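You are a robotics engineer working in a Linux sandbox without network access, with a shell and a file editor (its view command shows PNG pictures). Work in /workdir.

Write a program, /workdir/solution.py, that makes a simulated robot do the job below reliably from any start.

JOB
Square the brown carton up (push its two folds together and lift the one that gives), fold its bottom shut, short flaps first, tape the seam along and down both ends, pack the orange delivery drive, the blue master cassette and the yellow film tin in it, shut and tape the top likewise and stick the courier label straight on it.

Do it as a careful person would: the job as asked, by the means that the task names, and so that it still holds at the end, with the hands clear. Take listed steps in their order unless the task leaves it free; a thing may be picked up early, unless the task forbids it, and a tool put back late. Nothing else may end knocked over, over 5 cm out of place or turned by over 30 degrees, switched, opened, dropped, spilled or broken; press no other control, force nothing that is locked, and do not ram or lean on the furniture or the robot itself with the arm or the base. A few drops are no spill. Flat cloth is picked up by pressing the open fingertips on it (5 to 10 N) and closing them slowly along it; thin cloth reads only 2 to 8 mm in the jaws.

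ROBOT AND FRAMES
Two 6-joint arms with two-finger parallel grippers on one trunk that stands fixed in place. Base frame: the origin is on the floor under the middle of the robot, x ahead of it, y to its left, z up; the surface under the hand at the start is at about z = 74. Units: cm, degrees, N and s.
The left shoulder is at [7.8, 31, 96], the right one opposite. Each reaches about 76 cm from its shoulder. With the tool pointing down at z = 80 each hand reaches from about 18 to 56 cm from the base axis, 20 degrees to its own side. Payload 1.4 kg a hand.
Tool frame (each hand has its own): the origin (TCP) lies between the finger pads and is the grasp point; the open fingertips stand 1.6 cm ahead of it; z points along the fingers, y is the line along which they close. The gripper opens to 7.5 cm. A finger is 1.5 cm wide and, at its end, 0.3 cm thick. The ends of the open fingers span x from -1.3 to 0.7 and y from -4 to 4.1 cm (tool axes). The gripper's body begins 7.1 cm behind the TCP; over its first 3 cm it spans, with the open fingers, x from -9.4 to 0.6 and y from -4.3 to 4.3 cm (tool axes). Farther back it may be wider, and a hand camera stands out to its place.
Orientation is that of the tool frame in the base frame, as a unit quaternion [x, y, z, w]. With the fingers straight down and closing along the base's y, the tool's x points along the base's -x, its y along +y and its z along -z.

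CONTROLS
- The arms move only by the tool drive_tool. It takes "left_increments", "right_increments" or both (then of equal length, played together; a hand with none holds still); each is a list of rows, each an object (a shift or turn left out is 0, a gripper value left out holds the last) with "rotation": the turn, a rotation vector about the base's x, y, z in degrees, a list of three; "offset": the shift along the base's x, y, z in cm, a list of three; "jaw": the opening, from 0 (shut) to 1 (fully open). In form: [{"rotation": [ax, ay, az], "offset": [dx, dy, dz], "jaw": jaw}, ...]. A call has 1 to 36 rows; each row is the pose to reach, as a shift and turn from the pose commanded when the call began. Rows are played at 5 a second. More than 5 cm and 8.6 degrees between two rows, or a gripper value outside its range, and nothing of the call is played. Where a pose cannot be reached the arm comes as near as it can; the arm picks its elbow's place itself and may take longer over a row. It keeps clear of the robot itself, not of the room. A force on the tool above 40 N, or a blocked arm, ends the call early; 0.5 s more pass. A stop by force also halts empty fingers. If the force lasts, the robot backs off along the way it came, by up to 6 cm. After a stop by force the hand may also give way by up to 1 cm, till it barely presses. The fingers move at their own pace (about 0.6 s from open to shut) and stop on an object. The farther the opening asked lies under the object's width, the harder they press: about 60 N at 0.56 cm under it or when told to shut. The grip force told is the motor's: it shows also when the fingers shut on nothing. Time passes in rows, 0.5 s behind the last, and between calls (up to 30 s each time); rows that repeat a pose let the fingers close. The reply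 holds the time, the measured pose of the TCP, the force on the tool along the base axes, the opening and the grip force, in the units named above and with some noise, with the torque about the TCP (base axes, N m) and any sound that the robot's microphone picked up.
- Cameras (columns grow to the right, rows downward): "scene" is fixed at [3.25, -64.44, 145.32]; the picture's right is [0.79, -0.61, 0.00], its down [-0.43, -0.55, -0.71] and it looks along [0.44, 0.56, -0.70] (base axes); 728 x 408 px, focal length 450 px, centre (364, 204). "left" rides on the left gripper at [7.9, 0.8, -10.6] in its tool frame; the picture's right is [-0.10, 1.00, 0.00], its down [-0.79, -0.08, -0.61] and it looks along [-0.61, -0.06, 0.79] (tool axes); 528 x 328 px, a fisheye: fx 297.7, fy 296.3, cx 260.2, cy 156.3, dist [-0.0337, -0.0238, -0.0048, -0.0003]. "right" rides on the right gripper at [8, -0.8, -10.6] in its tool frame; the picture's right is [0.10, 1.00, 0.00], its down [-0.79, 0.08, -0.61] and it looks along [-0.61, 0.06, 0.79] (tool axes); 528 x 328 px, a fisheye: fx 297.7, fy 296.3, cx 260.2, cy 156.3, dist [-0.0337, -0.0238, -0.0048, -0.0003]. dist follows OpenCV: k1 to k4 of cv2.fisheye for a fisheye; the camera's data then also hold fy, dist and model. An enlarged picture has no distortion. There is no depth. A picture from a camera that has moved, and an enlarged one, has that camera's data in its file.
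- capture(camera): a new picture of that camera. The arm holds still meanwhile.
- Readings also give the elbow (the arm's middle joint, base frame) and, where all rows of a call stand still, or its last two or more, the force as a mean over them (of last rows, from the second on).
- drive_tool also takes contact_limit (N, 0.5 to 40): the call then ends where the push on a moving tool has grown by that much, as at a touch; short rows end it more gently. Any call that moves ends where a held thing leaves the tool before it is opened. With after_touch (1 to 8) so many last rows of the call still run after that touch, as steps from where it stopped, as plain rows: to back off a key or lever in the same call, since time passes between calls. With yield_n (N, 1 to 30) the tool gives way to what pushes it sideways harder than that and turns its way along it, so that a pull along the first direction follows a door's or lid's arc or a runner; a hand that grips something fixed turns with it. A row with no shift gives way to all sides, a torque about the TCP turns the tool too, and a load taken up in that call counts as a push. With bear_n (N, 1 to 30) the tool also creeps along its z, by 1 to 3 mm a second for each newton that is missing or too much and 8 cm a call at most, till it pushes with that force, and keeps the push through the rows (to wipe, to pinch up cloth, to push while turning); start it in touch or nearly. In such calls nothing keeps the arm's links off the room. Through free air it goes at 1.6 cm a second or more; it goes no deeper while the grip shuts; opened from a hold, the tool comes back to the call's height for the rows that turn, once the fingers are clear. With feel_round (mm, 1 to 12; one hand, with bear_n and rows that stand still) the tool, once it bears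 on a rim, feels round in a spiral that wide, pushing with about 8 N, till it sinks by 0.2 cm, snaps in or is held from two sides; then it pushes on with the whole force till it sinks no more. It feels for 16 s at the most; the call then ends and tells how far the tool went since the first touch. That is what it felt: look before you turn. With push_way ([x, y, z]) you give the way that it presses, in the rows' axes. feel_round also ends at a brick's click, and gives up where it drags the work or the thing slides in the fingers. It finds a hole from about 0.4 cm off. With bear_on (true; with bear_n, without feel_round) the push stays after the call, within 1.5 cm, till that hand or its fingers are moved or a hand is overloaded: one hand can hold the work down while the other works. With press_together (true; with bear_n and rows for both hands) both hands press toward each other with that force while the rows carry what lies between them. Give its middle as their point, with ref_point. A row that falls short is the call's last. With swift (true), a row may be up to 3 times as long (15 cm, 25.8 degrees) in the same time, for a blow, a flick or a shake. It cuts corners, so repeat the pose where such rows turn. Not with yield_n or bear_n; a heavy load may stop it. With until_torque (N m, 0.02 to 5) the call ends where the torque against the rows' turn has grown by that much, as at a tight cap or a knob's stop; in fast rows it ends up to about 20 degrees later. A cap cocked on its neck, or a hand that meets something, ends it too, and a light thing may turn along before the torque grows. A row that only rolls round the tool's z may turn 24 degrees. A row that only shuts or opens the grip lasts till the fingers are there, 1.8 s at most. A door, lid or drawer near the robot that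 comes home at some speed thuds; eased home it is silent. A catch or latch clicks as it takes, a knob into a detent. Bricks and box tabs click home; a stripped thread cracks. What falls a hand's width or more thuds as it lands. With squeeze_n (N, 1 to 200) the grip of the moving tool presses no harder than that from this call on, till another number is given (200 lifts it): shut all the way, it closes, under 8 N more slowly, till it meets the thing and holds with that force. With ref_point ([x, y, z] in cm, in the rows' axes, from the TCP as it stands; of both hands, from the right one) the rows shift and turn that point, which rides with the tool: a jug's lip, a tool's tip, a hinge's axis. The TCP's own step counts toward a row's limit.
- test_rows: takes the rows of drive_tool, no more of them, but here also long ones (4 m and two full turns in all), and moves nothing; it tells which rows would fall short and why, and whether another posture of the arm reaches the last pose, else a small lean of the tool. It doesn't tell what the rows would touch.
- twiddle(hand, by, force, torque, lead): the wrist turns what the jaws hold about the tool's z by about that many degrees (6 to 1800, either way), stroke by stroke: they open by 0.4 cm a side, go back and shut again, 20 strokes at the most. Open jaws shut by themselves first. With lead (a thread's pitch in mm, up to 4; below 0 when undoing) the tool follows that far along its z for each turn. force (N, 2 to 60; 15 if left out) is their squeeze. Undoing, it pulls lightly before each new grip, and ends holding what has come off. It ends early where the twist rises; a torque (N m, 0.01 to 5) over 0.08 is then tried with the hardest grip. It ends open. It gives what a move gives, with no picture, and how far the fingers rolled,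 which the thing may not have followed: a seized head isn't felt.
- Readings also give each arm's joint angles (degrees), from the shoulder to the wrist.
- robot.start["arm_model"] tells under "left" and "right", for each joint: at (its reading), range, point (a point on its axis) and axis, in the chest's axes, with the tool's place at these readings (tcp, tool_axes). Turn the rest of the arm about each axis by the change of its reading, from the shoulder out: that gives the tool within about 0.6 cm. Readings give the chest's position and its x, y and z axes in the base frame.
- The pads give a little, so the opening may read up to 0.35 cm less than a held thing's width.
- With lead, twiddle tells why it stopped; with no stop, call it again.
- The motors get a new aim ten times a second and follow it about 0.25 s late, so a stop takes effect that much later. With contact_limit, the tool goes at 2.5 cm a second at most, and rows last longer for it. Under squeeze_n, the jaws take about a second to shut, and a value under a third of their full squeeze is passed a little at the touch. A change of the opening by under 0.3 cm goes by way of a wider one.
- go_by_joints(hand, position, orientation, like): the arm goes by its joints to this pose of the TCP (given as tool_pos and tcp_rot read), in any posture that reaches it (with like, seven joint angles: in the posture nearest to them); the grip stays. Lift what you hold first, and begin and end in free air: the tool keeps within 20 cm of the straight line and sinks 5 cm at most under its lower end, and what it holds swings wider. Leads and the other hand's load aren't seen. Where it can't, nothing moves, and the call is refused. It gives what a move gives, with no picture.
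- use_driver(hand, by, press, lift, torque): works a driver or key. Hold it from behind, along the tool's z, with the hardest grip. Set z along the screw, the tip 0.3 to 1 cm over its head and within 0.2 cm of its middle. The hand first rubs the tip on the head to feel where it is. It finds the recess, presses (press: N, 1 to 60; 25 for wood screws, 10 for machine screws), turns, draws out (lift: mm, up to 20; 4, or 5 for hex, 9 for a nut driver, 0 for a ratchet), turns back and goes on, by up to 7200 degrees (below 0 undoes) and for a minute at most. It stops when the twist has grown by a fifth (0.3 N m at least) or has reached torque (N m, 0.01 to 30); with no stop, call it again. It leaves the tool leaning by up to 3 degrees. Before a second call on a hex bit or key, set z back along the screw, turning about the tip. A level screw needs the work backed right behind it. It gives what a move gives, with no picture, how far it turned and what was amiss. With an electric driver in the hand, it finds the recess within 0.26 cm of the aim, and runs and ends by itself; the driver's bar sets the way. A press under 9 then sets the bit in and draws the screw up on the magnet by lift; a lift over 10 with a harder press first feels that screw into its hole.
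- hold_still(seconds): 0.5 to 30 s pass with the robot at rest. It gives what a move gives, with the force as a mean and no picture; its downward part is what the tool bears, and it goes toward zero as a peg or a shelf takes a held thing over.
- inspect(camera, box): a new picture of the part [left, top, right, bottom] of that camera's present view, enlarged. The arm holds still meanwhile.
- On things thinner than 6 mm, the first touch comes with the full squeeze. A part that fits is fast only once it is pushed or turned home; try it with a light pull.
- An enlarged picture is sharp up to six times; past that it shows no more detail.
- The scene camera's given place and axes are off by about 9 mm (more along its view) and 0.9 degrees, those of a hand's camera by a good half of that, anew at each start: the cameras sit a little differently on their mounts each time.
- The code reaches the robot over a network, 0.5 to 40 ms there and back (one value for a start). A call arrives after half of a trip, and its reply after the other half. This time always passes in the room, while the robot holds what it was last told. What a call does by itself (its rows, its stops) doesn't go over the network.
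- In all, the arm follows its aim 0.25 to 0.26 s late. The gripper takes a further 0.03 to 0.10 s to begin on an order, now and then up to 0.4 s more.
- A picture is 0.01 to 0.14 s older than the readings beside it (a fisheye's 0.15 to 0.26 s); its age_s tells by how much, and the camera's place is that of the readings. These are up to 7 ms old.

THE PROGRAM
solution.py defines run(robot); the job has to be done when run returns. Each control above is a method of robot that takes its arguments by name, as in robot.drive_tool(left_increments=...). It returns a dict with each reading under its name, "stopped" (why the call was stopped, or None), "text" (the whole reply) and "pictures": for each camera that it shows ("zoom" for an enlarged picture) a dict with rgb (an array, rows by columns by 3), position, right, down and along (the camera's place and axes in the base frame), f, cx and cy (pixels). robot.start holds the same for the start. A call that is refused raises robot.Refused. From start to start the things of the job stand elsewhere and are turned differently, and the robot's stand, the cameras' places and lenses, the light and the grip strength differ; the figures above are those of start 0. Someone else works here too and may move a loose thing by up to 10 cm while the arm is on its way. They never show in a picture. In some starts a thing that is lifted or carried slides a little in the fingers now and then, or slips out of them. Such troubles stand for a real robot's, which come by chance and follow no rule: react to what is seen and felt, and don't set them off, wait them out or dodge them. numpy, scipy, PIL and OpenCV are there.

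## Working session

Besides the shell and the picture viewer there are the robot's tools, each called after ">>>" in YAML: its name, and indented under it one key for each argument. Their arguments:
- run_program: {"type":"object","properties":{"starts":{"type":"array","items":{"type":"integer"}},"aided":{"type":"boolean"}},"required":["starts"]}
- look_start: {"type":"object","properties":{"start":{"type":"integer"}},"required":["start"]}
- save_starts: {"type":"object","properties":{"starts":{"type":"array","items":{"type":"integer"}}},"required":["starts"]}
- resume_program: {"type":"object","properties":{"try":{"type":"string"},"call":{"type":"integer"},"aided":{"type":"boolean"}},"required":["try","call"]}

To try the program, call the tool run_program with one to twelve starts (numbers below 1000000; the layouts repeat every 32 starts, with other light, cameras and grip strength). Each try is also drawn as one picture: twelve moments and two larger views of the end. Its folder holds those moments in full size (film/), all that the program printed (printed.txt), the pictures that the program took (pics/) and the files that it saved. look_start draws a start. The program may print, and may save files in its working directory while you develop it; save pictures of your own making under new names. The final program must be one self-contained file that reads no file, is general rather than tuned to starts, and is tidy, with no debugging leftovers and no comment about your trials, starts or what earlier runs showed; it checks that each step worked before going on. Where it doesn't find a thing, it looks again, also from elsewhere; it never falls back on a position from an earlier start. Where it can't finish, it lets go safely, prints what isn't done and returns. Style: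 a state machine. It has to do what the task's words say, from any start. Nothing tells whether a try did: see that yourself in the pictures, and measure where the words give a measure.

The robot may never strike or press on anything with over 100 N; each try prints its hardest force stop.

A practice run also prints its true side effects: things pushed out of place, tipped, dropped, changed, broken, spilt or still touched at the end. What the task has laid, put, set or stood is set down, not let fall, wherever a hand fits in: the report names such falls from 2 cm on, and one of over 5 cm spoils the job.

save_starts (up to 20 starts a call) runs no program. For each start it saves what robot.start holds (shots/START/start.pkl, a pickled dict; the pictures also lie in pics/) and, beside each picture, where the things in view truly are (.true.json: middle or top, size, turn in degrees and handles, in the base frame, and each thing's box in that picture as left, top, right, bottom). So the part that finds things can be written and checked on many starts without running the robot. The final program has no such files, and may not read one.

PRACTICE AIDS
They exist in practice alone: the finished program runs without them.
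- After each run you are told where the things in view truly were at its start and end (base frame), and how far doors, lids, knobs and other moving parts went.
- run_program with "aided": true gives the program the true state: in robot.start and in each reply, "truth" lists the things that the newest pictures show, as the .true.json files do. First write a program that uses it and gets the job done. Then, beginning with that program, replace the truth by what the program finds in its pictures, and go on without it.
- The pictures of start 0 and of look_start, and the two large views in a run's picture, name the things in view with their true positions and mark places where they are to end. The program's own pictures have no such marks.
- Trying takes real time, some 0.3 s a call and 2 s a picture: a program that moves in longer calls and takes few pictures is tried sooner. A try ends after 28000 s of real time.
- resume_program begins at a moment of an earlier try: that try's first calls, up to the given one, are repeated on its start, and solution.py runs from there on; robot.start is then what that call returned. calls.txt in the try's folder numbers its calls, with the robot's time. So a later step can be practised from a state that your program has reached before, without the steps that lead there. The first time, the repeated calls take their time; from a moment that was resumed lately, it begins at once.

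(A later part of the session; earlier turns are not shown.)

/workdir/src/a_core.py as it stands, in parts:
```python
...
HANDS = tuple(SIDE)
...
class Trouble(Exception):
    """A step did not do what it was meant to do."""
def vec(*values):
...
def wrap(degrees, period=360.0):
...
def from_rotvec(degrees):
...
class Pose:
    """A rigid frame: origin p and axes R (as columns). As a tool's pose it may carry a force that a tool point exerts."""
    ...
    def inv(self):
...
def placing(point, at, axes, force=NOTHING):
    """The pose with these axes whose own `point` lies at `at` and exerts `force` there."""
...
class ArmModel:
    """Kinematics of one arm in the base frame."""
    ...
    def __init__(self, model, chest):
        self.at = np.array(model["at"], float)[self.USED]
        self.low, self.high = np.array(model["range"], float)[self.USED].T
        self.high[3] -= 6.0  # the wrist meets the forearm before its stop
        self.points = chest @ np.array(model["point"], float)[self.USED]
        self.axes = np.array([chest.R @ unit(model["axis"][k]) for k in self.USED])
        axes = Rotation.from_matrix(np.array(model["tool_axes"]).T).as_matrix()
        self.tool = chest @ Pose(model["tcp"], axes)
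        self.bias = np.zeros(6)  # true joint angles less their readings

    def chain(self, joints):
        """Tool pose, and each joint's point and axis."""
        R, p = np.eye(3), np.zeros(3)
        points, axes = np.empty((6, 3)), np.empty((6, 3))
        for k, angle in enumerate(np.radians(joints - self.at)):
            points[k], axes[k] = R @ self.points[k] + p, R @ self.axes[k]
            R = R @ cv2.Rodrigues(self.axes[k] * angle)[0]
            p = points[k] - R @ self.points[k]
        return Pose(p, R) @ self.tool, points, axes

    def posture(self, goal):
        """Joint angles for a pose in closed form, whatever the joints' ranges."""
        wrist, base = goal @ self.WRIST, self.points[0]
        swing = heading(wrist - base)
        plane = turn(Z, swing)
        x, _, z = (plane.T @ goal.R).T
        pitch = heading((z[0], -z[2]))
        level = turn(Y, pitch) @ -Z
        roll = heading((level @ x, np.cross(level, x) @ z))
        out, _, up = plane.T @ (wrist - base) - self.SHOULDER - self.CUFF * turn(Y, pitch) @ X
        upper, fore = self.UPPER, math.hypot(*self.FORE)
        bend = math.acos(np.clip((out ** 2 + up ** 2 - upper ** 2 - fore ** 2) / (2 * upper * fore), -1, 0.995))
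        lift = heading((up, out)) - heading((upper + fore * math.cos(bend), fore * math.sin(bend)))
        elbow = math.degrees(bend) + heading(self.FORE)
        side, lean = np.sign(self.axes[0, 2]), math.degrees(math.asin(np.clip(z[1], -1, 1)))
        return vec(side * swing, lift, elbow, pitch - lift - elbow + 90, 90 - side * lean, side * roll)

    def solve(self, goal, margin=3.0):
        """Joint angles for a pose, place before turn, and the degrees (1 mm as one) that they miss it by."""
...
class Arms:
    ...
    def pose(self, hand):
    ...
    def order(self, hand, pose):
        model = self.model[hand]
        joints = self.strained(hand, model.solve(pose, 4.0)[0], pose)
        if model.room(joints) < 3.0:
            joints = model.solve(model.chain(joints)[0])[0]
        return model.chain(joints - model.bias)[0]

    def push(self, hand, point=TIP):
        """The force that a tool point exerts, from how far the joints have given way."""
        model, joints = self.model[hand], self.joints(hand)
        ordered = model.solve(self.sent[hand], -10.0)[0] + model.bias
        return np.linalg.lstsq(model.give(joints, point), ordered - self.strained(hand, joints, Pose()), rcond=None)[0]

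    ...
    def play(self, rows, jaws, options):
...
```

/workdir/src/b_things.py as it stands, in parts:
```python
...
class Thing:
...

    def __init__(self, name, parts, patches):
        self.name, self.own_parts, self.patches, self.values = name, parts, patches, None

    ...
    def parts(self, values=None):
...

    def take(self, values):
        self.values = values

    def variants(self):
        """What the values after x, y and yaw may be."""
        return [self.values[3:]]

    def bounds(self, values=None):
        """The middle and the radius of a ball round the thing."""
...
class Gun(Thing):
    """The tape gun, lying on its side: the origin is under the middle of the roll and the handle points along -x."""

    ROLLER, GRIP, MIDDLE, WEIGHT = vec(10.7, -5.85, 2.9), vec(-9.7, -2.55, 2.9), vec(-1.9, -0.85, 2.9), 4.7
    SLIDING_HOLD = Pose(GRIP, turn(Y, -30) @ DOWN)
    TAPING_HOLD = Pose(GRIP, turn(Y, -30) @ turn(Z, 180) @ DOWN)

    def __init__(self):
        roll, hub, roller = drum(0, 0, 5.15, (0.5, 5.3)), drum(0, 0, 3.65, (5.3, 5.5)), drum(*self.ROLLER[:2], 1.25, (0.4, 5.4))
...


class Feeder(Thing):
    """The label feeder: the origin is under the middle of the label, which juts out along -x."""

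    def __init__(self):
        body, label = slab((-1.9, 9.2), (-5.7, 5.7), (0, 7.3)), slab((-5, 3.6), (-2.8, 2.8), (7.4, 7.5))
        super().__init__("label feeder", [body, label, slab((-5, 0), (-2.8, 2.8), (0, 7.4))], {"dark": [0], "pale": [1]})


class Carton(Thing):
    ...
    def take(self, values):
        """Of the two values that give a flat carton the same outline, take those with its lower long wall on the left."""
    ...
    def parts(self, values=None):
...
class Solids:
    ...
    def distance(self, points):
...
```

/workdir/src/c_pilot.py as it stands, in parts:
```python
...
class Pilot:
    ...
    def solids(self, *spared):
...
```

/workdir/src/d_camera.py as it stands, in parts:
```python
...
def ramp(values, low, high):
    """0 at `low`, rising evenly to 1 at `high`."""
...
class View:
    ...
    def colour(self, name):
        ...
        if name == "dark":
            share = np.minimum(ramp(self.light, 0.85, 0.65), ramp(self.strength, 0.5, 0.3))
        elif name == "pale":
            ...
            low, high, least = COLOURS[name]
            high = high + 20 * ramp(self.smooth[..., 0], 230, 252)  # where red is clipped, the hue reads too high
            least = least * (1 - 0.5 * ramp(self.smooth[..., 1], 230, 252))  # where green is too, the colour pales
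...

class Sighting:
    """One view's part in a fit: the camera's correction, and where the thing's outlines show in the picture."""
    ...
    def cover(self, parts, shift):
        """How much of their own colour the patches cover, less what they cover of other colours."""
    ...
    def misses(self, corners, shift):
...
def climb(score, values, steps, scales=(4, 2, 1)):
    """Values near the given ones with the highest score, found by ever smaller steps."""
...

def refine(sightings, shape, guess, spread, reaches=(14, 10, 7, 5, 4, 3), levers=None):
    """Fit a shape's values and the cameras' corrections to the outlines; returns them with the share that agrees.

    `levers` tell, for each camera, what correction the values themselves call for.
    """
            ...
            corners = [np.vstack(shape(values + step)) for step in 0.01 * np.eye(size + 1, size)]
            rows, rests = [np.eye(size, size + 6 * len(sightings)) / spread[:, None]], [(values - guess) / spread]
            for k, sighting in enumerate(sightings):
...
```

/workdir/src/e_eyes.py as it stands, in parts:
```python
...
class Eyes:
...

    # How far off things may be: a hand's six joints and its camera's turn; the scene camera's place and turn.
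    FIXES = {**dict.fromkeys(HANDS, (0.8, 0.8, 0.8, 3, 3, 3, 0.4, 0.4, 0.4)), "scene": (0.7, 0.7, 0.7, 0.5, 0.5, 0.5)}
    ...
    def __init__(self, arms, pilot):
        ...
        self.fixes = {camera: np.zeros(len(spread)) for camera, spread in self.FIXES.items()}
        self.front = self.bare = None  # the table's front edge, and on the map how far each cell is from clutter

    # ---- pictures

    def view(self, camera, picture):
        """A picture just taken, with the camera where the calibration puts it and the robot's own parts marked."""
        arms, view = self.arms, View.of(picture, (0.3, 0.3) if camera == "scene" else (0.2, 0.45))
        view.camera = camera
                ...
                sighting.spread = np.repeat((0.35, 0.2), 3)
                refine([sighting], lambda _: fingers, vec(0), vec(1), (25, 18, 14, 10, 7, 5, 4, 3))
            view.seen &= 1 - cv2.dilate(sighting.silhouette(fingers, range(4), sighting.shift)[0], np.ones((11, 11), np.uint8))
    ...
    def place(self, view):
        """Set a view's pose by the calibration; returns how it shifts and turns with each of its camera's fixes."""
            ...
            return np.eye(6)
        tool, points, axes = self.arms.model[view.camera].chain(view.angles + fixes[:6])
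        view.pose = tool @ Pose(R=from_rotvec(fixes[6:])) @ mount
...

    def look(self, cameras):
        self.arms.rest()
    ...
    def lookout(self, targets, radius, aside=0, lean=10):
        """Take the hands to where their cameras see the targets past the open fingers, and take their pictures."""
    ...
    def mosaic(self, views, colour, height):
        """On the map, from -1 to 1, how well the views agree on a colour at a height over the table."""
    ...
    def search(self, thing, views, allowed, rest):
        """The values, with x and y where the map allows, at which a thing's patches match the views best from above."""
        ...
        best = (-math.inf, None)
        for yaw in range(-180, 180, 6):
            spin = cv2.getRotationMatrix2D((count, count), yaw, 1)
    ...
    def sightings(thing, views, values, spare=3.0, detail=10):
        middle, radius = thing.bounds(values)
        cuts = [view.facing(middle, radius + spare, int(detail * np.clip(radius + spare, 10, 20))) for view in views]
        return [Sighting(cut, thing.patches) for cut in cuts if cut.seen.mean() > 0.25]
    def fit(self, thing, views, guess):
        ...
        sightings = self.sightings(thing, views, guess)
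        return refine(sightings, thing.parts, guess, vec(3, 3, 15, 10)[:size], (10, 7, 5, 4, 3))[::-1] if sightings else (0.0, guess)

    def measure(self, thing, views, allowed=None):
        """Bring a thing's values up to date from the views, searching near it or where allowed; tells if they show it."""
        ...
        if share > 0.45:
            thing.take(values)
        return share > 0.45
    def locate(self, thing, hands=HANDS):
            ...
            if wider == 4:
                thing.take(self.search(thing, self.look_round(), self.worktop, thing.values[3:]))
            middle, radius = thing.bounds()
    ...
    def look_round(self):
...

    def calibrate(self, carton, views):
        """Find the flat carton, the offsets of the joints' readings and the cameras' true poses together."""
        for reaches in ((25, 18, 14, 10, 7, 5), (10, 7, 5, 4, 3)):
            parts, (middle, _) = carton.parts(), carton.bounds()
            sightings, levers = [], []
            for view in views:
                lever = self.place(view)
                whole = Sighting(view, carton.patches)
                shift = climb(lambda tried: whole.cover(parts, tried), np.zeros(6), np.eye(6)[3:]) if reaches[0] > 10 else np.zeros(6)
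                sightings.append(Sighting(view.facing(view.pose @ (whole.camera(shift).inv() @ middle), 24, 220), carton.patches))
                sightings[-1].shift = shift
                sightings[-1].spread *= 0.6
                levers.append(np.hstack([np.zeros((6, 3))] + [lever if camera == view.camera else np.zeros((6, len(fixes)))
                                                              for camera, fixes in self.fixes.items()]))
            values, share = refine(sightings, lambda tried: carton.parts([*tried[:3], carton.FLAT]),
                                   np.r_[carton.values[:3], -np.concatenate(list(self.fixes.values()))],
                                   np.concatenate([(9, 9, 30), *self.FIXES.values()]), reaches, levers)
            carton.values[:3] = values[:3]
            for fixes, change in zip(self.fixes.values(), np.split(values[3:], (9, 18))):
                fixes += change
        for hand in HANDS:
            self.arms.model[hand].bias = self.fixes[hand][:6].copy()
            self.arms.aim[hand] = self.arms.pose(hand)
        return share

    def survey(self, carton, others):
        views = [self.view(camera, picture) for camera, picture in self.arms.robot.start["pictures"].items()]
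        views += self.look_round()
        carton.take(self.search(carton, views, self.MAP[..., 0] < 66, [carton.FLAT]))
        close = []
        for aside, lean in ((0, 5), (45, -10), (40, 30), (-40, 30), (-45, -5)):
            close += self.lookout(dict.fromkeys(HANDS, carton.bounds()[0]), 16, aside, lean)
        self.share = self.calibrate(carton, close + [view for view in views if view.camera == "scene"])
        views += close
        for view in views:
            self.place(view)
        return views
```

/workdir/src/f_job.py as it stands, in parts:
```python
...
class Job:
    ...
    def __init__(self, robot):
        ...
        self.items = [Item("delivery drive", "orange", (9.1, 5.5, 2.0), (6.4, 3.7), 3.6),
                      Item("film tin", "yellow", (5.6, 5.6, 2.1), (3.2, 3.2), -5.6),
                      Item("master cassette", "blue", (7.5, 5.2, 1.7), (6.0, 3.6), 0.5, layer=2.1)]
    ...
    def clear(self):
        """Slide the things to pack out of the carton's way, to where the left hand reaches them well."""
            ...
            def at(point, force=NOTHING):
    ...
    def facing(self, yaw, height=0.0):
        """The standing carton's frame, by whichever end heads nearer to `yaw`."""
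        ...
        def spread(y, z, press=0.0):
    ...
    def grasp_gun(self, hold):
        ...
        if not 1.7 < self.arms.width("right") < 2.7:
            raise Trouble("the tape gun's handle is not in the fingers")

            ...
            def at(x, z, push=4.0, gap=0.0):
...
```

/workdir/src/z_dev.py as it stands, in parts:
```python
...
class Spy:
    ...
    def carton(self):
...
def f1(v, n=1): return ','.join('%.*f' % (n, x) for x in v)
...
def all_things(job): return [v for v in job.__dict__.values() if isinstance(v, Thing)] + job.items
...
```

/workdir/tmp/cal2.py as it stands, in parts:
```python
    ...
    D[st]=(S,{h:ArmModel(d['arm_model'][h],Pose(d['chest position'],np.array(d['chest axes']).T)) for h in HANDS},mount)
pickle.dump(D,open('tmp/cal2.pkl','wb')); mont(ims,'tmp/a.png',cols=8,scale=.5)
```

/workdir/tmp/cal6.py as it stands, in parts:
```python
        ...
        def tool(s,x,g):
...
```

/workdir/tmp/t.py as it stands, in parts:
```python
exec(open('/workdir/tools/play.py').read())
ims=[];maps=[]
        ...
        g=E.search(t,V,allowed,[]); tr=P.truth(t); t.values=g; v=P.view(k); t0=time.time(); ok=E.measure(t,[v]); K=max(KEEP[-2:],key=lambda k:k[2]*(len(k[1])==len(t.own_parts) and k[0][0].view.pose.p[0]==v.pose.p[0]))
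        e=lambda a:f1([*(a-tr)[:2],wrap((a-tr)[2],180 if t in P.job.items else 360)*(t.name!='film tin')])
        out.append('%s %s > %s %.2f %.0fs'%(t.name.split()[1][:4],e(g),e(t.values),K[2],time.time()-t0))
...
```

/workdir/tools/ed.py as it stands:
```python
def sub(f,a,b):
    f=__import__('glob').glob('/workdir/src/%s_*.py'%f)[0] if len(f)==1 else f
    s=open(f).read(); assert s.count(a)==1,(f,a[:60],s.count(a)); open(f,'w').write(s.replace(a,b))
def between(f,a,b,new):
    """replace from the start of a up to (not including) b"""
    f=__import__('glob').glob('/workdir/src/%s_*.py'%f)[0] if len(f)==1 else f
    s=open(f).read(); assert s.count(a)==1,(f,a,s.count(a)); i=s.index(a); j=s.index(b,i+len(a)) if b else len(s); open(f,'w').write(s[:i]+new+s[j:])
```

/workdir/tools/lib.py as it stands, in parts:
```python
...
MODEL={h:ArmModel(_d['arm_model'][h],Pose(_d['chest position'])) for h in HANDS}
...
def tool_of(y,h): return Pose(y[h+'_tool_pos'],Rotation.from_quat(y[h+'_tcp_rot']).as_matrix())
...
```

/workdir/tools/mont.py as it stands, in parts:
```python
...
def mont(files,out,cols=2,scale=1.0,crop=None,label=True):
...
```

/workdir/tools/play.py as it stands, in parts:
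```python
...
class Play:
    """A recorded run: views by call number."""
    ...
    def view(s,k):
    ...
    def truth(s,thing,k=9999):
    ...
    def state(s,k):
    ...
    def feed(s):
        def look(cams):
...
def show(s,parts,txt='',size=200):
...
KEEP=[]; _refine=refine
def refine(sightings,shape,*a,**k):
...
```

View /workdir/tmp/a.png

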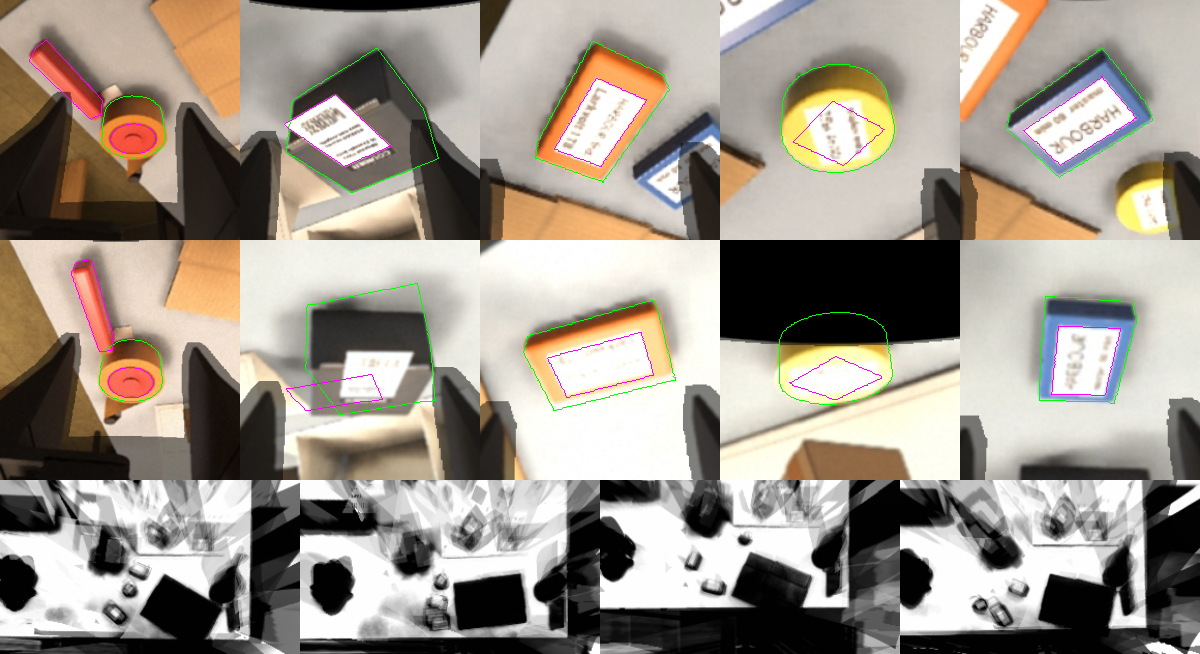

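```bash
cd /workdir && cat > tmp/u.py <<'E'
exec(open('/workdir/tools/play.py').read())
D={}
for st in (0,2,8,11,10,5):
  rows=[]
  for run in (51,52):
    if run==52 and st==5: continue
    P=Play(run,st); E=P.E; th=all_things(P.job)
    if run==51:
        cal=pickle.load(open('tmp/cal.pkl','rb'))[st]; B={}
        for h in HANDS:
            R=[r for r in cal if r[0]==h]; W=[np.linalg.inv(np.linalg.inv(r[2]/4)+np.diag(np.repeat((.1,.4),3)**2)) for r in R]
            B[h]=np.linalg.solve(sum(r[3].T@w@r[3] for r,w in zip(R,W))+np.diag(1/vec(.7,.5,.5,3,3,3)**2),sum(r[3].T@w@r[1] for r,w in zip(R,W)))
    for h in HANDS: E.fixes[h][:6]=B[h]
    for t in th: t.values=P.truth(t)
    th[0].values[3]=2; parts=[]; patches={}
    for t in th:
        if t.name=='label feeder': continue
        for c,ch in t.patches.items():
            if c=='pale' and t.name=='film tin' or c=='orange' and t.name=='tape gun': continue
            patches.setdefault(c,[]).extend(len(parts)+k for k in ch)
        parts+=t.parts()
    cor=np.vstack(parts)
    for v in P.first+[P.view(k) for k in P.shots]:
        if v.camera=='scene': continue
        L=E.place(v); s=Sighting(v,patches); s.spread=np.repeat((1.,3.),3); _,sh=refine([s],lambda _:parts,vec(0),vec(1),(18,14,10,7,5,4,3,3))
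        if sh<.6 or len(s.targets)<100: continue
        m=s.misses(cor,s.shift); w=s.weights*(abs(m)<2); J=np.array([(s.misses(cor,s.shift+e)-m)/.01*w for e in .01*np.eye(6)]).T
        M=P.A.model[v.camera]; tool,pts,ax=M.chain(v.angles)
        ms=[(1,(pts[1]+pts[2])/2,1.3),(2,(pts[2]+pts[3])/2,1.0),(3,pts[4],.45),(4,tool@vec(-4.4,0,-16),.4),(5,tool@vec(-4.4,0,-10),.6),(5,tool@vec(7,0,-11),.1)]
        tau=np.array([sum(np.cross(p-pts[j],-9.8*mm*Z)@ax[j] for k,p,mm in ms if k>=j) for j in range(6)])/100
        rows.append(dict(h=v.camera,y=s.shift+L@E.fixes[v.camera],I=J.T@J,L=np.hstack([L,np.vstack([tool.R,0*tool.R])]),q=v.angles,tau=tau))
  D[st]=rows; print(st,len(rows))
pickle.dump(D,open('tmp/cal2.pkl','wb'))
E
python3 tmp/u.py; cat > tmp/v.py <<'E'
import pickle,numpy as np
np.set_printoptions(precision=2,suppress=True,linewidth=200)
D=pickle.load(open('/workdir/tmp/cal2.pkl','rb'))
def ev(feat,sd,noise=(.08,.25),show=False,base=(.8,.8,.8,3,3,3,.4,.4,.4,.15,.15,.15)):
    tot=0
    for st,rows in D.items():
        for h in('left','right'):
            R=[r for r in rows if r['h']==h]; A=np.vstack([np.hstack([r['L'],feat(r)]) for r in R]); y=np.concatenate([r['y'] for r in R]); P=np.diag(np.r_[base,sd]**2); C=A@P@A.T
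            for k,r in enumerate(R): C[6*k:6*k+6,6*k:6*k+6]+=np.linalg.inv(r['I']/6+1e-3*np.eye(6))+np.diag(np.repeat(noise,3)**2)
            a=np.linalg.solve(C,y); tot+=y@a+np.linalg.slogdet(C)[1]
            if show: x=P@A.T@a; print(st,h[0],len(R),'chi%.1f'%np.sqrt(y@a/len(y)),x[:6],x[9:12],x[12:])
    return round(tot)
none=lambda r:np.zeros((6,0))
if __name__=='__main__':
  for n in((.04,.15),(.08,.25),(.15,.4)):
    print(n,'none',ev(none,[],n),'flex',ev(lambda r:r['L'][:,:6]*r['tau'],[0,.2,.2,1,1,5],n),'sign',ev(lambda r:r['L'][:,:6]*np.tanh(r['tau']/[1,.5,.5,.1,.1,.03]),[.5]*6,n),
      'scale',ev(lambda r:r['L'][:,:6]*(r['q']-[0,20,90,50,90,0])/60,[1]*6,n),'sin',ev(lambda r:np.hstack([r['L'][:,:6]*f(np.radians(r['q'])) for f in(np.sin,np.cos)]),[1]*12,n))
E
python3 tmp/v.py
```

```text
0 37
2 38
8 33
11 38
10 27
5 18
(0.04, 0.15) none 535 flex 264 sign 391 scale -320 sin -575
(0.08, 0.25) none -704 flex -773 sign -734 scale -1007 sin -1077
(0.15, 0.4) none -1014 flex -1006 sign -1009 scale -1085 sin -1092
```

```bash
cd /workdir && cat > tmp/w.py <<'E'
import sys; sys.path.insert(0,'/workdir/tmp')
from v import *
n=(.07,.25)
def S(js,k=1): return lambda r:np.hstack([(r['L'][:,:6]*f(np.radians(k*r['q'])))[:,js] for f in(np.sin,np.cos)])
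print('none',ev(none,[],n))
for j in range(6): print(j,[ev(S([j],k),[1.5/k]*2,n) for k in(1,2,3)],ev(lambda r:(r['L'][:,:6]*(r['q']-[0,20,90,50,90,0])/60)[:,[j]],[1.5],n))
print([ (k,s,ev(S(list(range(6)),k),[s]*12,n)) for k in(1,2) for s in(.25,.5,1)])
ev(lambda r:r['L'][:,:6]*(r['q']-[0,20,90,50,90,0])/60,[1]*6,n,True)
E
python3 tmp/w.py
```

```text
none -610
0 [-835, -868, -889] -837
1 [-666, -672, -676] -681
2 [-674, -669, -683] -628
3 [-600, -606, -607] -591
4 [-619, -632, -641] -614
5 [-570, -573, -581] -576
[(1, 0.25, -944), (1, 0.5, -1040), (1, 1, -1047), (2, 0.25, -1065), (2, 0.5, -1066), (2, 1, -979)]
0 l 21 chi1.1 [ 0.06 -0.98  1.17 -1.05  0.36  2.93] [ 0.2  -0.06  0.12] [ 0.51  0.75 -0.21 -0.11 -0.97  0.32]
0 r 16 chi1.2 [ 0.39  0.73 -0.75  1.43  1.68  1.19] [ 0.14 -0.05  0.21] [-1.02 -1.28 -0.02  0.79  0.4  -0.19]
2 l 21 chi1.3 [ 0.01  1.97 -2.58  3.3   1.43 -2.28] [ 0.08  0.06 -0.1 ] [-0.58  0.65  0.32 -0.75 -0.06  0.13]
2 r 17 chi0.7 [-0.15 -0.61  0.87 -0.98  0.    0.61] [ 0.29  0.07 -0.1 ] [ 0.3   0.28 -0.05  0.09 -0.34  0.04]
8 l 18 chi1.1 [-0.36  0.49 -0.45  1.52 -0.51 -1.64] [ 0.08 -0.02 -0.13] [-0.32  0.42 -0.46  0.22 -0.77 -0.31]
8 r 15 chi0.8 [-0.2   0.57 -0.14  0.59 -0.78 -3.15] [ 0.1   0.02 -0.18] [-0.49 -0.27  0.02  0.22 -0.54 -0.03]
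11 l 21 chi2.1 [-0.3   3.32 -2.86  5.75  0.95 -0.68] [-0.29  0.06 -0.03] [-1.56 -1.26 -0.94 -0.6  -1.5  -1.13]
11 r 17 chi0.8 [-0.59 -0.06  0.52 -0.48 -0.79  3.46] [ 0.27 -0.07 -0.08] [-0.31 -0.01  0.02  0.14  0.26 -0.05]
10 l 15 chi0.6 [ 0.28  0.09 -0.25  0.57  0.17 -3.93] [ 0.12 -0.09 -0.04] [ 0.04  0.4  -0.09 -0.27 -0.24 -0.05]
10 r 12 chi1.2 [-0.12  0.73 -0.48  2.39 -0.57 -0.41] [-0.13 -0.04  0.22] [-1.59 -1.98 -0.27  0.56 -0.35 -0.79]
5 l 10 chi0.9 [-0.39  0.3   0.03  1.23  0.14  2.22] [ 0.1 -0.  -0.1] [-0.04  0.37 -0.27 -0.88 -0.51  0.17]
5 r 8 chi0.8 [-0.52  0.54  0.14  0.96 -0.57  1.65] [0.03 0.01 0.01] [-0.57 -0.49 -0.    0.36 -0.63 -0.14]
```

```bash
cd /workdir && python3 - <<'E'
s=open('tmp/u.py').read()
s=s.replace("    for v in P.first+[P.view(k) for k in P.shots]:","""    state={h:np.zeros(6) for h in HANDS}; last={h:np.array(P.rec[0]['reply'][h+'_joint angles'])[ArmModel.USED] for h in HANDS}; sent={h:tool_of(P.rec[0]['reply'],h) for h in HANDS}; ST={}
    for k,r in P.rec.items():
        for h in HANDS:
            rs=r['args'].get(h+'_increments',[])
            for row in rs:
                p=Pose(sent[h].p+row['offset'],from_rotvec(row['rotation'])@sent[h].R); q=P.A.model[h].posture(p); state[h]=np.clip(state[h]+(q-last[h])/.7,-1,1); last[h]=q
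            if rs: sent[h]=p
        ST[k]=dict(state)
    for k,v in [(0,v) for v in P.first]+[(k,P.view(k)) for k in P.shots]:""").replace("tau=tau","tau=tau,dir=ST[k][v.camera],run=run,k=k")
open('tmp/u.py','w').write(s)
E
python3 tmp/u.py >/dev/null; cat > tmp/w.py <<'E'
import sys; sys.path.insert(0,'/workdir/tmp')
from v import *
n=(.07,.25)
def S(js,k=1): return lambda r:np.hstack([(r['L'][:,:6]*f(np.radians(k*r['q'])))[:,js] for f in(np.sin,np.cos)])
A=list(range(6)); dr=lambda r:r['L'][:,:6]*r['dir']
print([ev(lambda r:dr(r)[:,[j]],[.5],n) for j in A],ev(dr,[.4]*6,n))
print([(k,ev(S(A,k),[.3]*12,n)) for k in(2,3,4,5,6,8,10)])
print([(k,ev(lambda r:np.hstack([S(A,k)(r),dr(r)]),[.6/k]*12+[.3]*6,n)) for k in(1,2,3)])
ev(dr,[.4]*6,n,True)
E
python3 tmp/w.py
```

```text
[-643, -614, -614, -583, -590, -583] -593
[(2, -1076), (3, -1086), (4, -1042), (5, -948), (6, -825), (8, -645), (10, -604)]
[(1, -993), (2, -1008), (3, -1007)]
0 l 21 chi1.2 [ 0.53 -0.42  1.02 -1.44  0.52  2.99] [ 0.37 -0.   -0.09] [-0.02  0.05 -0.07  0.07  0.03  0.07]
0 r 16 chi1.3 [ 0.24  0.44 -0.68  1.98  1.71  1.26] [ 0.05 -0.07  0.47] [-0.24 -0.22 -0.08 -0.12 -0.13  0.1 ]
2 l 21 chi1.2 [-0.52  2.23 -2.58  3.    1.25 -2.49] [ 0.1   0.02 -0.17] [-0.18  0.16  0.22 -0.16 -0.    0.03]
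2 r 17 chi0.7 [-0.19 -0.53  0.76 -0.97 -0.08  0.54] [ 0.33  0.07 -0.13] [ 0.07 -0.03 -0.01  0.02 -0.08  0.01]
8 l 18 chi1.2 [-0.64  1.01 -0.86  1.86 -0.55 -1.69] [ 0.13 -0.1  -0.21] [-0.06  0.08 -0.09  0.04 -0.06 -0.  ]
8 r 15 chi0.7 [-0.27  0.52 -0.16  0.71 -0.68 -3.09] [ 0.09 -0.01 -0.12] [-0.19 -0.08 -0.01 -0.04 -0.15  0.08]
11 l 21 chi2.4 [-1.86  2.94 -3.04  6.55  0.62 -1.05] [-0.43 -0.26  0.22] [ 0.02 -0.02  0.18  0.05 -0.17  0.15]
11 r 17 chi0.8 [-0.67 -0.1   0.41 -0.29 -0.84  3.43] [ 0.27 -0.08 -0.01] [-0.1  -0.02  0.02 -0.06 -0.05 -0.02]
10 l 15 chi0.7 [ 0.34  0.57 -0.59  0.63  0.11 -3.94] [ 0.16 -0.03 -0.16] [-0.01 -0.02 -0.02 -0.04 -0.06  0.03]
10 r 12 chi1.4 [-0.09  0.72 -0.48  2.95 -0.37 -0.17] [-0.27 -0.15  0.42] [-0.35 -0.4  -0.13 -0.04 -0.27 -0.07]
5 l 10 chi1.0 [-0.34  1.11 -0.67  1.52  0.55  2.31] [ 0.18 -0.02 -0.27] [-0.05 -0.03  0.11 -0.   -0.23  0.  ]
5 r 8 chi0.8 [-0.68  0.52  0.01  1.26 -0.49  1.67] [0.   0.01 0.1 ] [-0.17 -0.05  0.09  0.06 -0.25  0.04]
```

```bash
cd /workdir && cat > tmp/w.py <<'E'
import sys; sys.path.insert(0,'/workdir/tmp')
from v import *
def gp(kern,noise=(.06,.2),base=(.5,.5,.5,2.5,1.5,2.5,.4,.4,.4,.15,.15,.15),amps=(.25,.5,1,2,3),show=False):
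    tot=0;out=[]
    for st,rows in D.items():
        for h in('left','right'):
            R=[r for r in rows if r['h']==h]; A=np.vstack([r['L'] for r in R]); y=np.concatenate([r['y'] for r in R]); C=A@np.diag(np.square(base))@A.T; q=np.array([r['q'] for r in R]); d=q[:,None]-q
            for k,r in enumerate(R): C[6*k:6*k+6,6*k:6*k+6]+=np.linalg.inv(r['I']/6+1e-3*np.eye(6))+np.diag(np.repeat(noise,3)**2)
            K=sum(np.outer(A[:,j],A[:,j])*np.kron(kern(d,j),np.ones((6,6))) for j in range(6))
            e=[y@np.linalg.solve(C+a*a*K,y)+np.linalg.slogdet(C+a*a*K)[1] for a in amps]; tot+=min(e); out.append(amps[int(np.argmin(e))])
    return (round(tot),out) if show else round(tot)
s=[.4]*6
print('cos',[(k,gp(lambda d,j:s[j]**2*np.cos(np.radians(k*d[...,j])))) for k in(1,1.5,2,2.5,3,4)])
print('1+2',gp(lambda d,j:s[j]**2*(np.cos(np.radians(d[...,j]))+np.cos(np.radians(2*d[...,j])))))
print('rbf',[(l,gp(lambda d,j:s[j]**2*np.exp(-.5*(d[...,j]/l)**2))) for l in(10,20,30,50)])
print('all',[(l,gp(lambda d,j:s[j]**2*np.exp(-.5*((d/l)**2).sum(-1)))) for l in(30,50,80,150)])
print('123',[(l,gp(lambda d,j:s[j]**2*np.exp(-.5*((d[...,:3]/l)**2).sum(-1)))) for l in(30,50,80,150)])
K=lambda d,j:s[j]**2*np.cos(np.radians(3*d[...,j]))
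for j in range(6):
    o=[]
    for s[j] in (0,.2,.4,.8): o.append(gp(K))
    s[j]=(0,.2,.4,.8)[np.argmin(o)]; print(j,o)
print(gp(K,show=True),[(n,gp(K,n)) for n in((.02,.05),(.03,.1),(.06,.1),(.03,.2),(.1,.3))])
E
python3 tmp/w.py
```

```text
cos [(1, -1028), (1.5, -1032), (2, -1019), (2.5, -1015), (3, -1010), (4, -966)]
1+2 -1075
rbf [(10, -1111), (20, -1106), (30, -1111), (50, -1091)]
all [(30, -1593), (50, -1693), (80, -1750), (150, -1748)]
123 [(30, -1739), (50, -1826), (80, -1864), (150, -1816)]
0 [-577, -1000, -1010, -998]
1 [-913, -997, -1010, -1003]
2 [-895, -1012, -1010, -992]
3 [-994, -1010, -1012, -1001]
4 [-982, -1006, -1012, -1012]
5 [-996, -1020, -1012, -993]
(-1020, [0.5, 1, 1, 0.25, 0.5, 0.25, 2, 0.25, 0.25, 1, 0.5, 0.25]) [((0.02, 0.05), 1400), ((0.03, 0.1), -29), ((0.06, 0.1), -437), ((0.03, 0.2), -889), ((0.1, 0.3), -1211)]
```

```bash
cd /workdir && cat > tmp/w.py <<'E'
exec(open('/workdir/tools/lib.py').read())
import sys; sys.path.insert(0,'/workdir/tmp')
from v import D,ev,none
for rows in D.values():
    for r in rows:
        M=MODEL[r['h']]; tool,pts,ax=M.chain(r['q']); c=tool@vec(8,0,-10.6); R=np.eye(3); r['rot']=[];r['tr']=[]
        for k in range(7):
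            r['rot'].append(np.hstack([np.radians(np.cross(R.T,c-pts[min(k,5)])),R.T]).T); r['tr'].append(np.vstack([R,0*R]))
            if k<6: R=R@from_rotvec(M.axes[k]*(r['q'][k]-M.at[k]))
        r['p']=tool.p; r['T']=np.hstack([np.radians(np.cross(np.eye(3),c-tool.p)),np.eye(3)]).T
n=(.06,.2); B=dict(base=(.5,.5,.5,2.5,1.5,2.5,.4,.4,.4,.15,.15,.15))
print(ev(none,[],n,**B))
for k in range(6): print(k,ev(lambda r:r['rot'][k],[.7]*3,n,**B),ev(lambda r:r['tr'][k],[.5]*3,n,**B))
f=lambda r:np.hstack([r['rot'][0],r['tr'][0]])
for n in((.06,.2),(.04,.1),(.02,.05)): print(n,ev(f,[.5]*3+[.6]*3,n,**B),ev(lambda r:r['tr'][0],[.6]*3,n,**B),ev(lambda r:np.hstack(r['rot'][:6]+r['tr'][:6]),[.3]*18+[.6]*3+[.1]*15,n,**B))
ev(f,[.5]*3+[.6]*3,(.04,.1),True,**B)
E
python3 tmp/w.py
```

```text
-260
0 -888 -1626
1 -405 -584
2 -398 -556
3 -270 -550
4 -329 -525
5 -266 -518
(0.06, 0.2) -2126 -1630 -2058
(0.04, 0.1) -2264 -1346 -2247
(0.02, 0.05) -2018 -698 -2185
0 l 21 chi1.0 [ 0.2   1.32 -0.4  -1.35  0.03  2.98] [0.26 0.02 0.09] [ 0.12 -1.1  -0.08 -0.64  0.35  0.22]
0 r 16 chi1.0 [0.14 0.45 0.13 2.41 1.63 1.27] [ 0.17  0.05 -0.15] [ 0.09 -0.98  0.22  0.97 -0.06 -0.69]
2 l 21 chi1.2 [ 0.06  1.02 -0.63  2.85  1.23 -1.58] [ 0.27 -0.09 -0.16] [ 0.32 -0.83 -0.14  1.09 -0.1  -0.25]
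2 r 17 chi0.8 [-0.16  0.31 -0.07 -0.54 -0.03  0.49] [ 0.2   0.04 -0.25] [ 0.01 -0.86 -0.1  -0.32  0.1  -0.55]
8 l 18 chi1.1 [-0.24  0.92 -0.23  1.8  -0.79 -1.31] [ 0.32  0.03 -0.29] [ 0.35 -1.09  0.17  0.43 -0.12 -0.37]
8 r 15 chi0.9 [-0.14  0.43  0.08  1.15 -1.04 -3.1 ] [ 0.15  0.15 -0.29] [ 0.17 -0.7  -0.06  0.49 -0.25 -0.5 ]
11 l 21 chi1.0 [-0.06  0.92  0.2   5.79  0.76  0.62] [ 0.15 -0.08  0.12] [ 0.27 -1.31 -0.17  2.23  0.13 -0.4 ]
11 r 17 chi0.9 [-0.14  0.62  0.41 -0.07 -0.98  3.88] [ 0.17  0.07 -0.2 ] [ 0.08 -1.4  -0.09  0.16 -0.41 -0.56]
10 l 15 chi0.8 [ 0.16  0.75 -0.25  0.03 -0.03 -3.81] [ 0.22  0.01 -0.08] [ 0.11 -0.56 -0.18 -0.08 -0.    0.08]
10 r 12 chi0.8 [-0.11  0.05 -0.11  4.31 -0.51 -0.25] [ 0.14  0.09 -0.11] [ 0.24 -0.85 -0.06  1.47 -0.08 -1.04]
5 l 10 chi0.9 [-0.03  0.98  0.49  0.76 -0.45  2.85] [ 0.2  -0.03 -0.23] [ 0.57 -1.28 -0.    0.41  0.34 -0.05]
5 r 8 chi0.8 [-0.38  0.56  0.3   1.81 -0.92  1.54] [ 0.17 -0.01 -0.09] [-0.24 -1.04 -0.41  0.62  0.13 -0.53]
```

```bash
cd /workdir; cat > tmp/e.py <<'E'
exec(open('/workdir/tools/ed.py').read())
sub('a','''        self.bias = np.zeros(6)  # true joint angles less their readings
''','''        self.bias = np.zeros(6)  # true joint angles less their readings
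        self.seat = Pose()  # takes the arm from where it is said to stand to where it does
''')
sub('a','R, p = np.eye(3), np.zeros(3)','R, p = self.seat.R, self.seat.p')
sub('a','''        wrist, base = goal @''','''        goal = self.seat.inv() @ goal
        wrist, base = goal @''')
sub('a','return model.chain(joints - model.bias)[0]','return model.seat.inv() @ model.chain(joints - model.bias)[0]')
sub('a','model.solve(self.sent[hand], -10.0)','model.solve(model.seat @ self.sent[hand], -10.0)')
between('b','    def take(self, values):\n        self.values','    def variants','')
between('b','    def take(self','    def variants','')
sub('b','''    def __init__(self, name, parts, patches):''','''    YAWS = range(0, 180, 6)

    def __init__(self, name, parts, patches):''')
sub('b','''    ROLLER, GRIP,''','''    YAWS = range(-180, 180, 6)
    ROLLER, GRIP,''')
sub('b','''which juts out along -x."""
''','''which juts out along -x."""

    YAWS = range(-66, 67, 6)
''')
sub('f','(5.6, 5.6, 2.1), (3.2, 3.2)','(5.5, 5.5, 2.1), (3.9, 2.8)')
sub('d','def refine(sightings, shape, guess, spread,','def refine(sightings, shape, guess, ties,')
sub('d','''    `levers` tell, for each camera, what correction the values themselves call for.''','''    `ties` weigh how far the values stray from the guess; `levers` tell what correction they call for in each camera.''')
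sub('d','[np.eye(size, size + 6 * len(sightings)) / spread[:, None]], [(values - guess) / spread]','[ties @ np.eye(size, size + 6 * len(sightings))], [ties @ (values - guess)]')
between('d','            high = high + 20','            share = np.min','''            red, green = ramp(self.smooth[..., 0], 230, 252), ramp(self.smooth[..., 1], 225, 250)
            high, least = high + 20 * red + 15 * green, least + (0.2 - least) * green  # clipped, a colour is yellower and paler
''')
between('e','    # How far off things may be','    CELL =','''    # How far off things may be: an arm's joints, its seat's shift and tilt, and its camera's turn; the scene camera's pose.
    FIXES = {**dict.fromkeys(HANDS, (0.5, 0.8, 0.5, 3, 2, 3, 1.2, 0.6, 0.6, 0.4, 1.2, 0.4, 0.4, 0.4)),
             "scene": (0.7, 0.7, 0.7, 0.5, 0.5, 0.5)}
''')
sub('e','vec(0), vec(1), (25','vec(0), np.eye(1), (25')
sub('e','(0.3, 0.3) if camera == "scene" else (0.2, 0.45)','(0.2, 0.2) if camera == "scene" else (0.15, 0.35)')
between('e','''        tool, points, axes = self.arms.model[view.camera]''','    def look(self','''        model = self.arms.model[view.camera]
        model.bias = fixes[:6].copy()
        model.seat = placing(model.points[0], model.points[0] + fixes[6:9], from_rotvec([*fixes[9:11], 0]))
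        tool, points, axes = model.chain(view.angles + model.bias)
        view.pose = tool @ Pose(R=from_rotvec(fixes[11:])) @ mount
        points, axes = np.vstack([points, points[[0, 0]], [tool.p] * 3]), np.vstack([axes, X, Y, tool.R.T])
        return np.insert(np.hstack([np.radians(np.cross(axes, view.pose.p - points)), axes]), 6, np.eye(3, 6), 0).T

''')
sub('e','for yaw in range(-180, 180, 6):','for yaw in thing.YAWS:')
sub('e','int(detail * np.clip(radius + spare, 10, 20))','int(detail * min(radius + spare, 20))')
sub('e','vec(3, 3, 15, 10)[:size]','np.diag(1 / vec(3, 3, 15, 10)[:size])')
sub('e','thing.take(values)','thing.values = values')
sub('e','thing.take(self.search(thing, self.look_round(), self.worktop, thing.values[3:]))','thing.values = self.search(thing, self.look_round(), self.worktop, thing.values[3:])')
between('e','    def calibrate(self',None,'''    def calibrate(self, carton, views):
        """Find the flat carton and the errors of the arms and cameras together; returns the share of outline that agrees."""
        for first in (True, False):
            parts, (middle, _) = carton.parts(), carton.bounds()
            sightings, levers, ties = [], [], [np.diag(1 / np.concatenate([(9, 9, 30), *self.FIXES.values()]))]
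            for view in views:
                lever = np.hstack([np.zeros((6, 3))] + [self.place(view) if camera == view.camera else np.zeros((6, len(fixes)))
                                                        for camera, fixes in self.fixes.items()])
                if view.camera in HANDS:  # the fingertips lie near where they are read
                    to_tool = view.pose.R @ self.mount[view.camera].inv().p
                    ties.append((lever[:3] + np.cross(np.radians(lever[3:]), to_tool, axis=0)) / 1.2)
                whole = Sighting(view, carton.patches)
                shift = climb(lambda tried: whole.cover(parts, tried), np.zeros(6), np.eye(6)[3:]) if first else np.zeros(6)
                sighting = Sighting(view.facing(view.pose @ (whole.camera(shift).inv() @ middle), 24, 220), carton.patches)
                sighting.shift, sighting.spread = shift, sighting.spread * (1.0 if first else 0.4)
                sightings.append(sighting)
                levers.append(lever)
            values, share = refine(sightings, lambda tried: carton.parts([*tried[:3], carton.FLAT]),
                                   np.r_[carton.values[:3], -np.concatenate(list(self.fixes.values()))], np.vstack(ties),
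                                   (25, 18, 14, 10, 7, 5) if first else (10, 7, 5, 4, 3), levers)
            carton.values[:3] = values[:3]
            for fixes, change in zip(self.fixes.values(), np.split(values[3:], (14, 28))):
                fixes += change
        return share

    def survey(self, carton, others):
        """Find the carton and calibrate on it; then map the table and find the other things roughly."""
        arms = self.arms
        views = [] if self.mount else [self.view(camera, picture) for camera, picture in arms.robot.start["pictures"].items()]
        views += self.look_round()
        carton.values = self.search(carton, views, self.MAP[..., 0] < 66, [carton.FLAT])
        close = []
        for aside, lean in ((0, 5), (45, -10), (40, 30), (-40, 30), (-45, -5)):
            close += self.lookout(dict.fromkeys(HANDS, carton.bounds()[0]), 16, aside, lean)
        if self.calibrate(carton, close + [view for view in views if view.camera == "scene"]) < 0.55:
            self.fixes = {camera: 0 * fixes for camera, fixes in self.fixes.items()}
            raise Trouble("the flat carton was not found")
        views += close
        for view in views:
            self.place(view)
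        arms.aim = {hand: arms.pose(hand) for hand in HANDS}
        pale, (x, y, _) = self.mosaic(views, "pale", 0) > -0.3, np.moveaxis(self.MAP, -1, 0)
        self.front = x[np.argmax(pale.mean(1) > 0.3), 0]
        self.worktop = (x > self.front) & (x < self.front + 48) & (y < 40)
        for thing in others:
            thing.values = self.search(thing, views, self.worktop, [])
        known = (self.pilot.solids().distance(self.MAP + 0.5 * Z) < 5) & self.worktop
        bare = cv2.medianBlur((pale | known).astype(np.uint8), 9)
        self.bare = cv2.distanceTransform(bare, cv2.DIST_L2, 5) * self.CELL

    def bare_table(self, points):
        """How far points are from the table's edges and from what lies on it besides the job's things."""
        cells = np.clip(np.round((points - self.MAP[0, 0])[..., :2] / self.CELL).astype(int), 0, np.subtract(self.bare.shape, 1))
        return self.bare[cells[..., 0], cells[..., 1]]
''')
between('e','        self.front = self.bare = None','\n\n    # ---- pictures','''        self.front = None  # x of the table's front edge
        self.worktop = self.bare = None  # on the map: where the job's things may lie, and the distance to other things''')
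E
python3 tmp/e.py; cat > tmp/t.py <<'E'
exec(open('/workdir/tools/play.py').read())
ims=[];maps=[]
for st in (0,2,8,11):
    P=Play(52,st); P.feed(); E=P.E; E.mount={}; th=all_things(P.job); E.survey(th[0],th[1:]); fr=json.load(open('tools/layouts.json'))[str(st)]['table'][0]
    out=['fr %.1f'%(E.front-fr),'cart %s %.2f'%(f1(th[0].values-P.truth(th[0])),KEEP[-1][2])]
    for t,k in zip(th[1:],P.shots[P.at:]):
        g=t.values; tr=P.truth(t); v=P.view(k); KEEP.clear(); ok=E.measure(t,[v]); K=max(KEEP,key=lambda k:k[2])
        e=lambda a:f1([*(a-tr)[:2],wrap((a-tr)[2],180 if t in P.job.items else 360)*(t.name!='film tin')])
        out.append('%s %s > %s %.2f'%(t.name.split()[1][:4],e(g),e(t.values),K[2]))
        if st in(0,8): ims.append(show(K[0][0],K[1],'',240))
    print(st,' | '.join(out))
    maps.append(cv2.resize(cv2.cvtColor(np.clip(E.bare*25,0,255).astype(np.uint8)[::-1,::-1],8),(300,174)))
mont(ims,'tmp/a.png',cols=5); a=cv2.imread('tmp/a.png'); cv2.imwrite('tmp/a.png',np.vstack([a,np.hstack(maps)]))
E
python3 tmp/t.py
```

```text
0 fr 2.5 | cart 0.2,0.2,-0.1,0.0 0.84 | gun 0.9,0.5,0.0 > 0.9,0.1,1.2 0.67 | feed 0.4,0.6,-5.0 > 0.2,0.5,-0.6 0.55 | driv 0.0,0.4,6.0 > 0.1,0.3,0.2 0.79 | tin 0.3,0.1,-0.0 > 0.3,0.4,0.0 0.88 | cass 0.0,0.2,-2.0 > 0.6,0.2,-0.2 0.99
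2 fr 2.5 | cart -0.2,-0.3,-0.2,0.0 0.87 | gun 0.1,-0.4,-8.0 > -0.2,-0.5,0.0 0.74 | feed 0.5,-0.2,1.0 > 0.2,0.1,-1.4 0.58 | driv -0.2,-0.3,-6.0 > -0.1,-0.3,-0.3 0.97 | tin -0.2,-0.2,0.0 > 0.2,0.0,0.0 0.91 | cass -0.3,0.0,-1.0 > -0.1,-0.2,0.1 0.62Traceback (most recent call last):
  File "/workdir/tmp/t.py", line 7, in <module>
    g=t.values; tr=P.truth(t); v=P.view(k); KEEP.clear(); ok=E.measure(t,[v]); K=max(KEEP,key=lambda k:k[2])
                                                                                 ~~~^^^^^^^^^^^^^^^^^^^^^^^^
ValueError: max() iterable argument is empty
```

View /workdir/tmp/a.png

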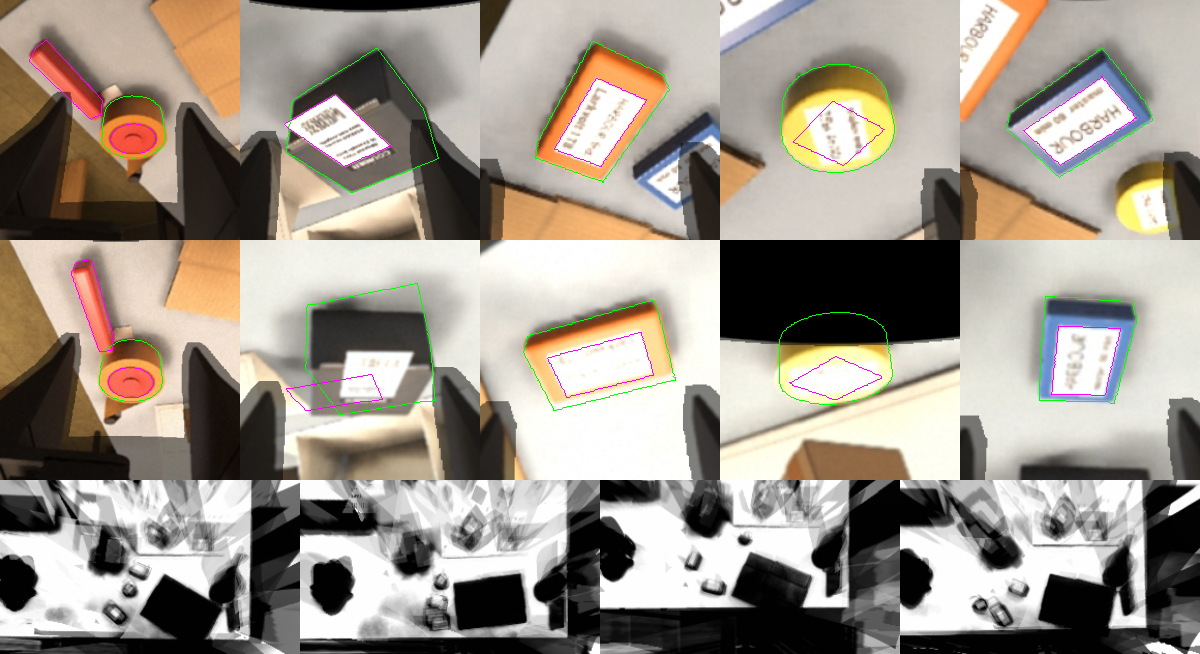

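```bash
cd /workdir && sed -i 's/ok=E.measure(t,\[v\]); K=/t.values=g if np.linalg.norm((g-tr)[:2])<10 else tr+2; ok=E.measure(t,[v]); K=/; s/for st in (0,2,8,11)/for st in (8,11)/; s/if st in(0,8)/if 1/' tmp/t.py && python3 tmp/t.py
```

```text
8 fr -19.0 | cart -0.1,-0.1,0.0,0.0 0.79 | gun 0.5,-0.3,-5.0 > 0.3,-0.1,0.6 0.75 | feed -16.0,0.5,53.0 > -0.2,0.3,-0.8 0.61 | driv -0.4,0.4,1.0 > -0.0,0.3,-1.8 0.51 | tin -32.4,40.2,0.0 > 2.0,2.0,0.0 0.31 | cass -0.4,0.2,-1.0 > 0.1,0.5,0.8 0.89
11 fr -1.0 | cart -0.3,-0.3,-0.2,0.0 0.87 | gun 0.2,-0.3,-1.0 > -0.2,-0.3,1.5 0.76 | feed -0.3,0.0,-4.0 > -0.3,-0.2,-0.2 0.59 | driv -0.7,0.0,1.0 > -0.4,-0.2,-0.8 0.82 | tin -0.5,0.2,0.0 > -0.4,0.1,-0.0 0.86 | cass -0.2,-0.1,0.0 > -0.3,-0.2,0.6 0.81Traceback (most recent call last):
  File "/workdir/tmp/t.py", line 13, in <module>
    mont(ims,'tmp/a.png',cols=5); a=cv2.imread('tmp/a.png'); cv2.imwrite('tmp/a.png',np.vstack([a,np.hstack(maps)]))
                                                                                     ~~~~~~~~~^^^^^^^^^^^^^^^^^^^^^
    return _nx.concatenate(arrs, 0, dtype=dtype, casting=casting)
           ~~~~~~~~~~~~~~~^^^^^^^^^^^^^^^^^^^^^^^^^^^^^^^^^^^^^^^
ValueError: all the input array dimensions except for the concatenation axis must match exactly, but along dimension 1, the array at index 0 has size 1200 and the array at index 1 has size 600
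```

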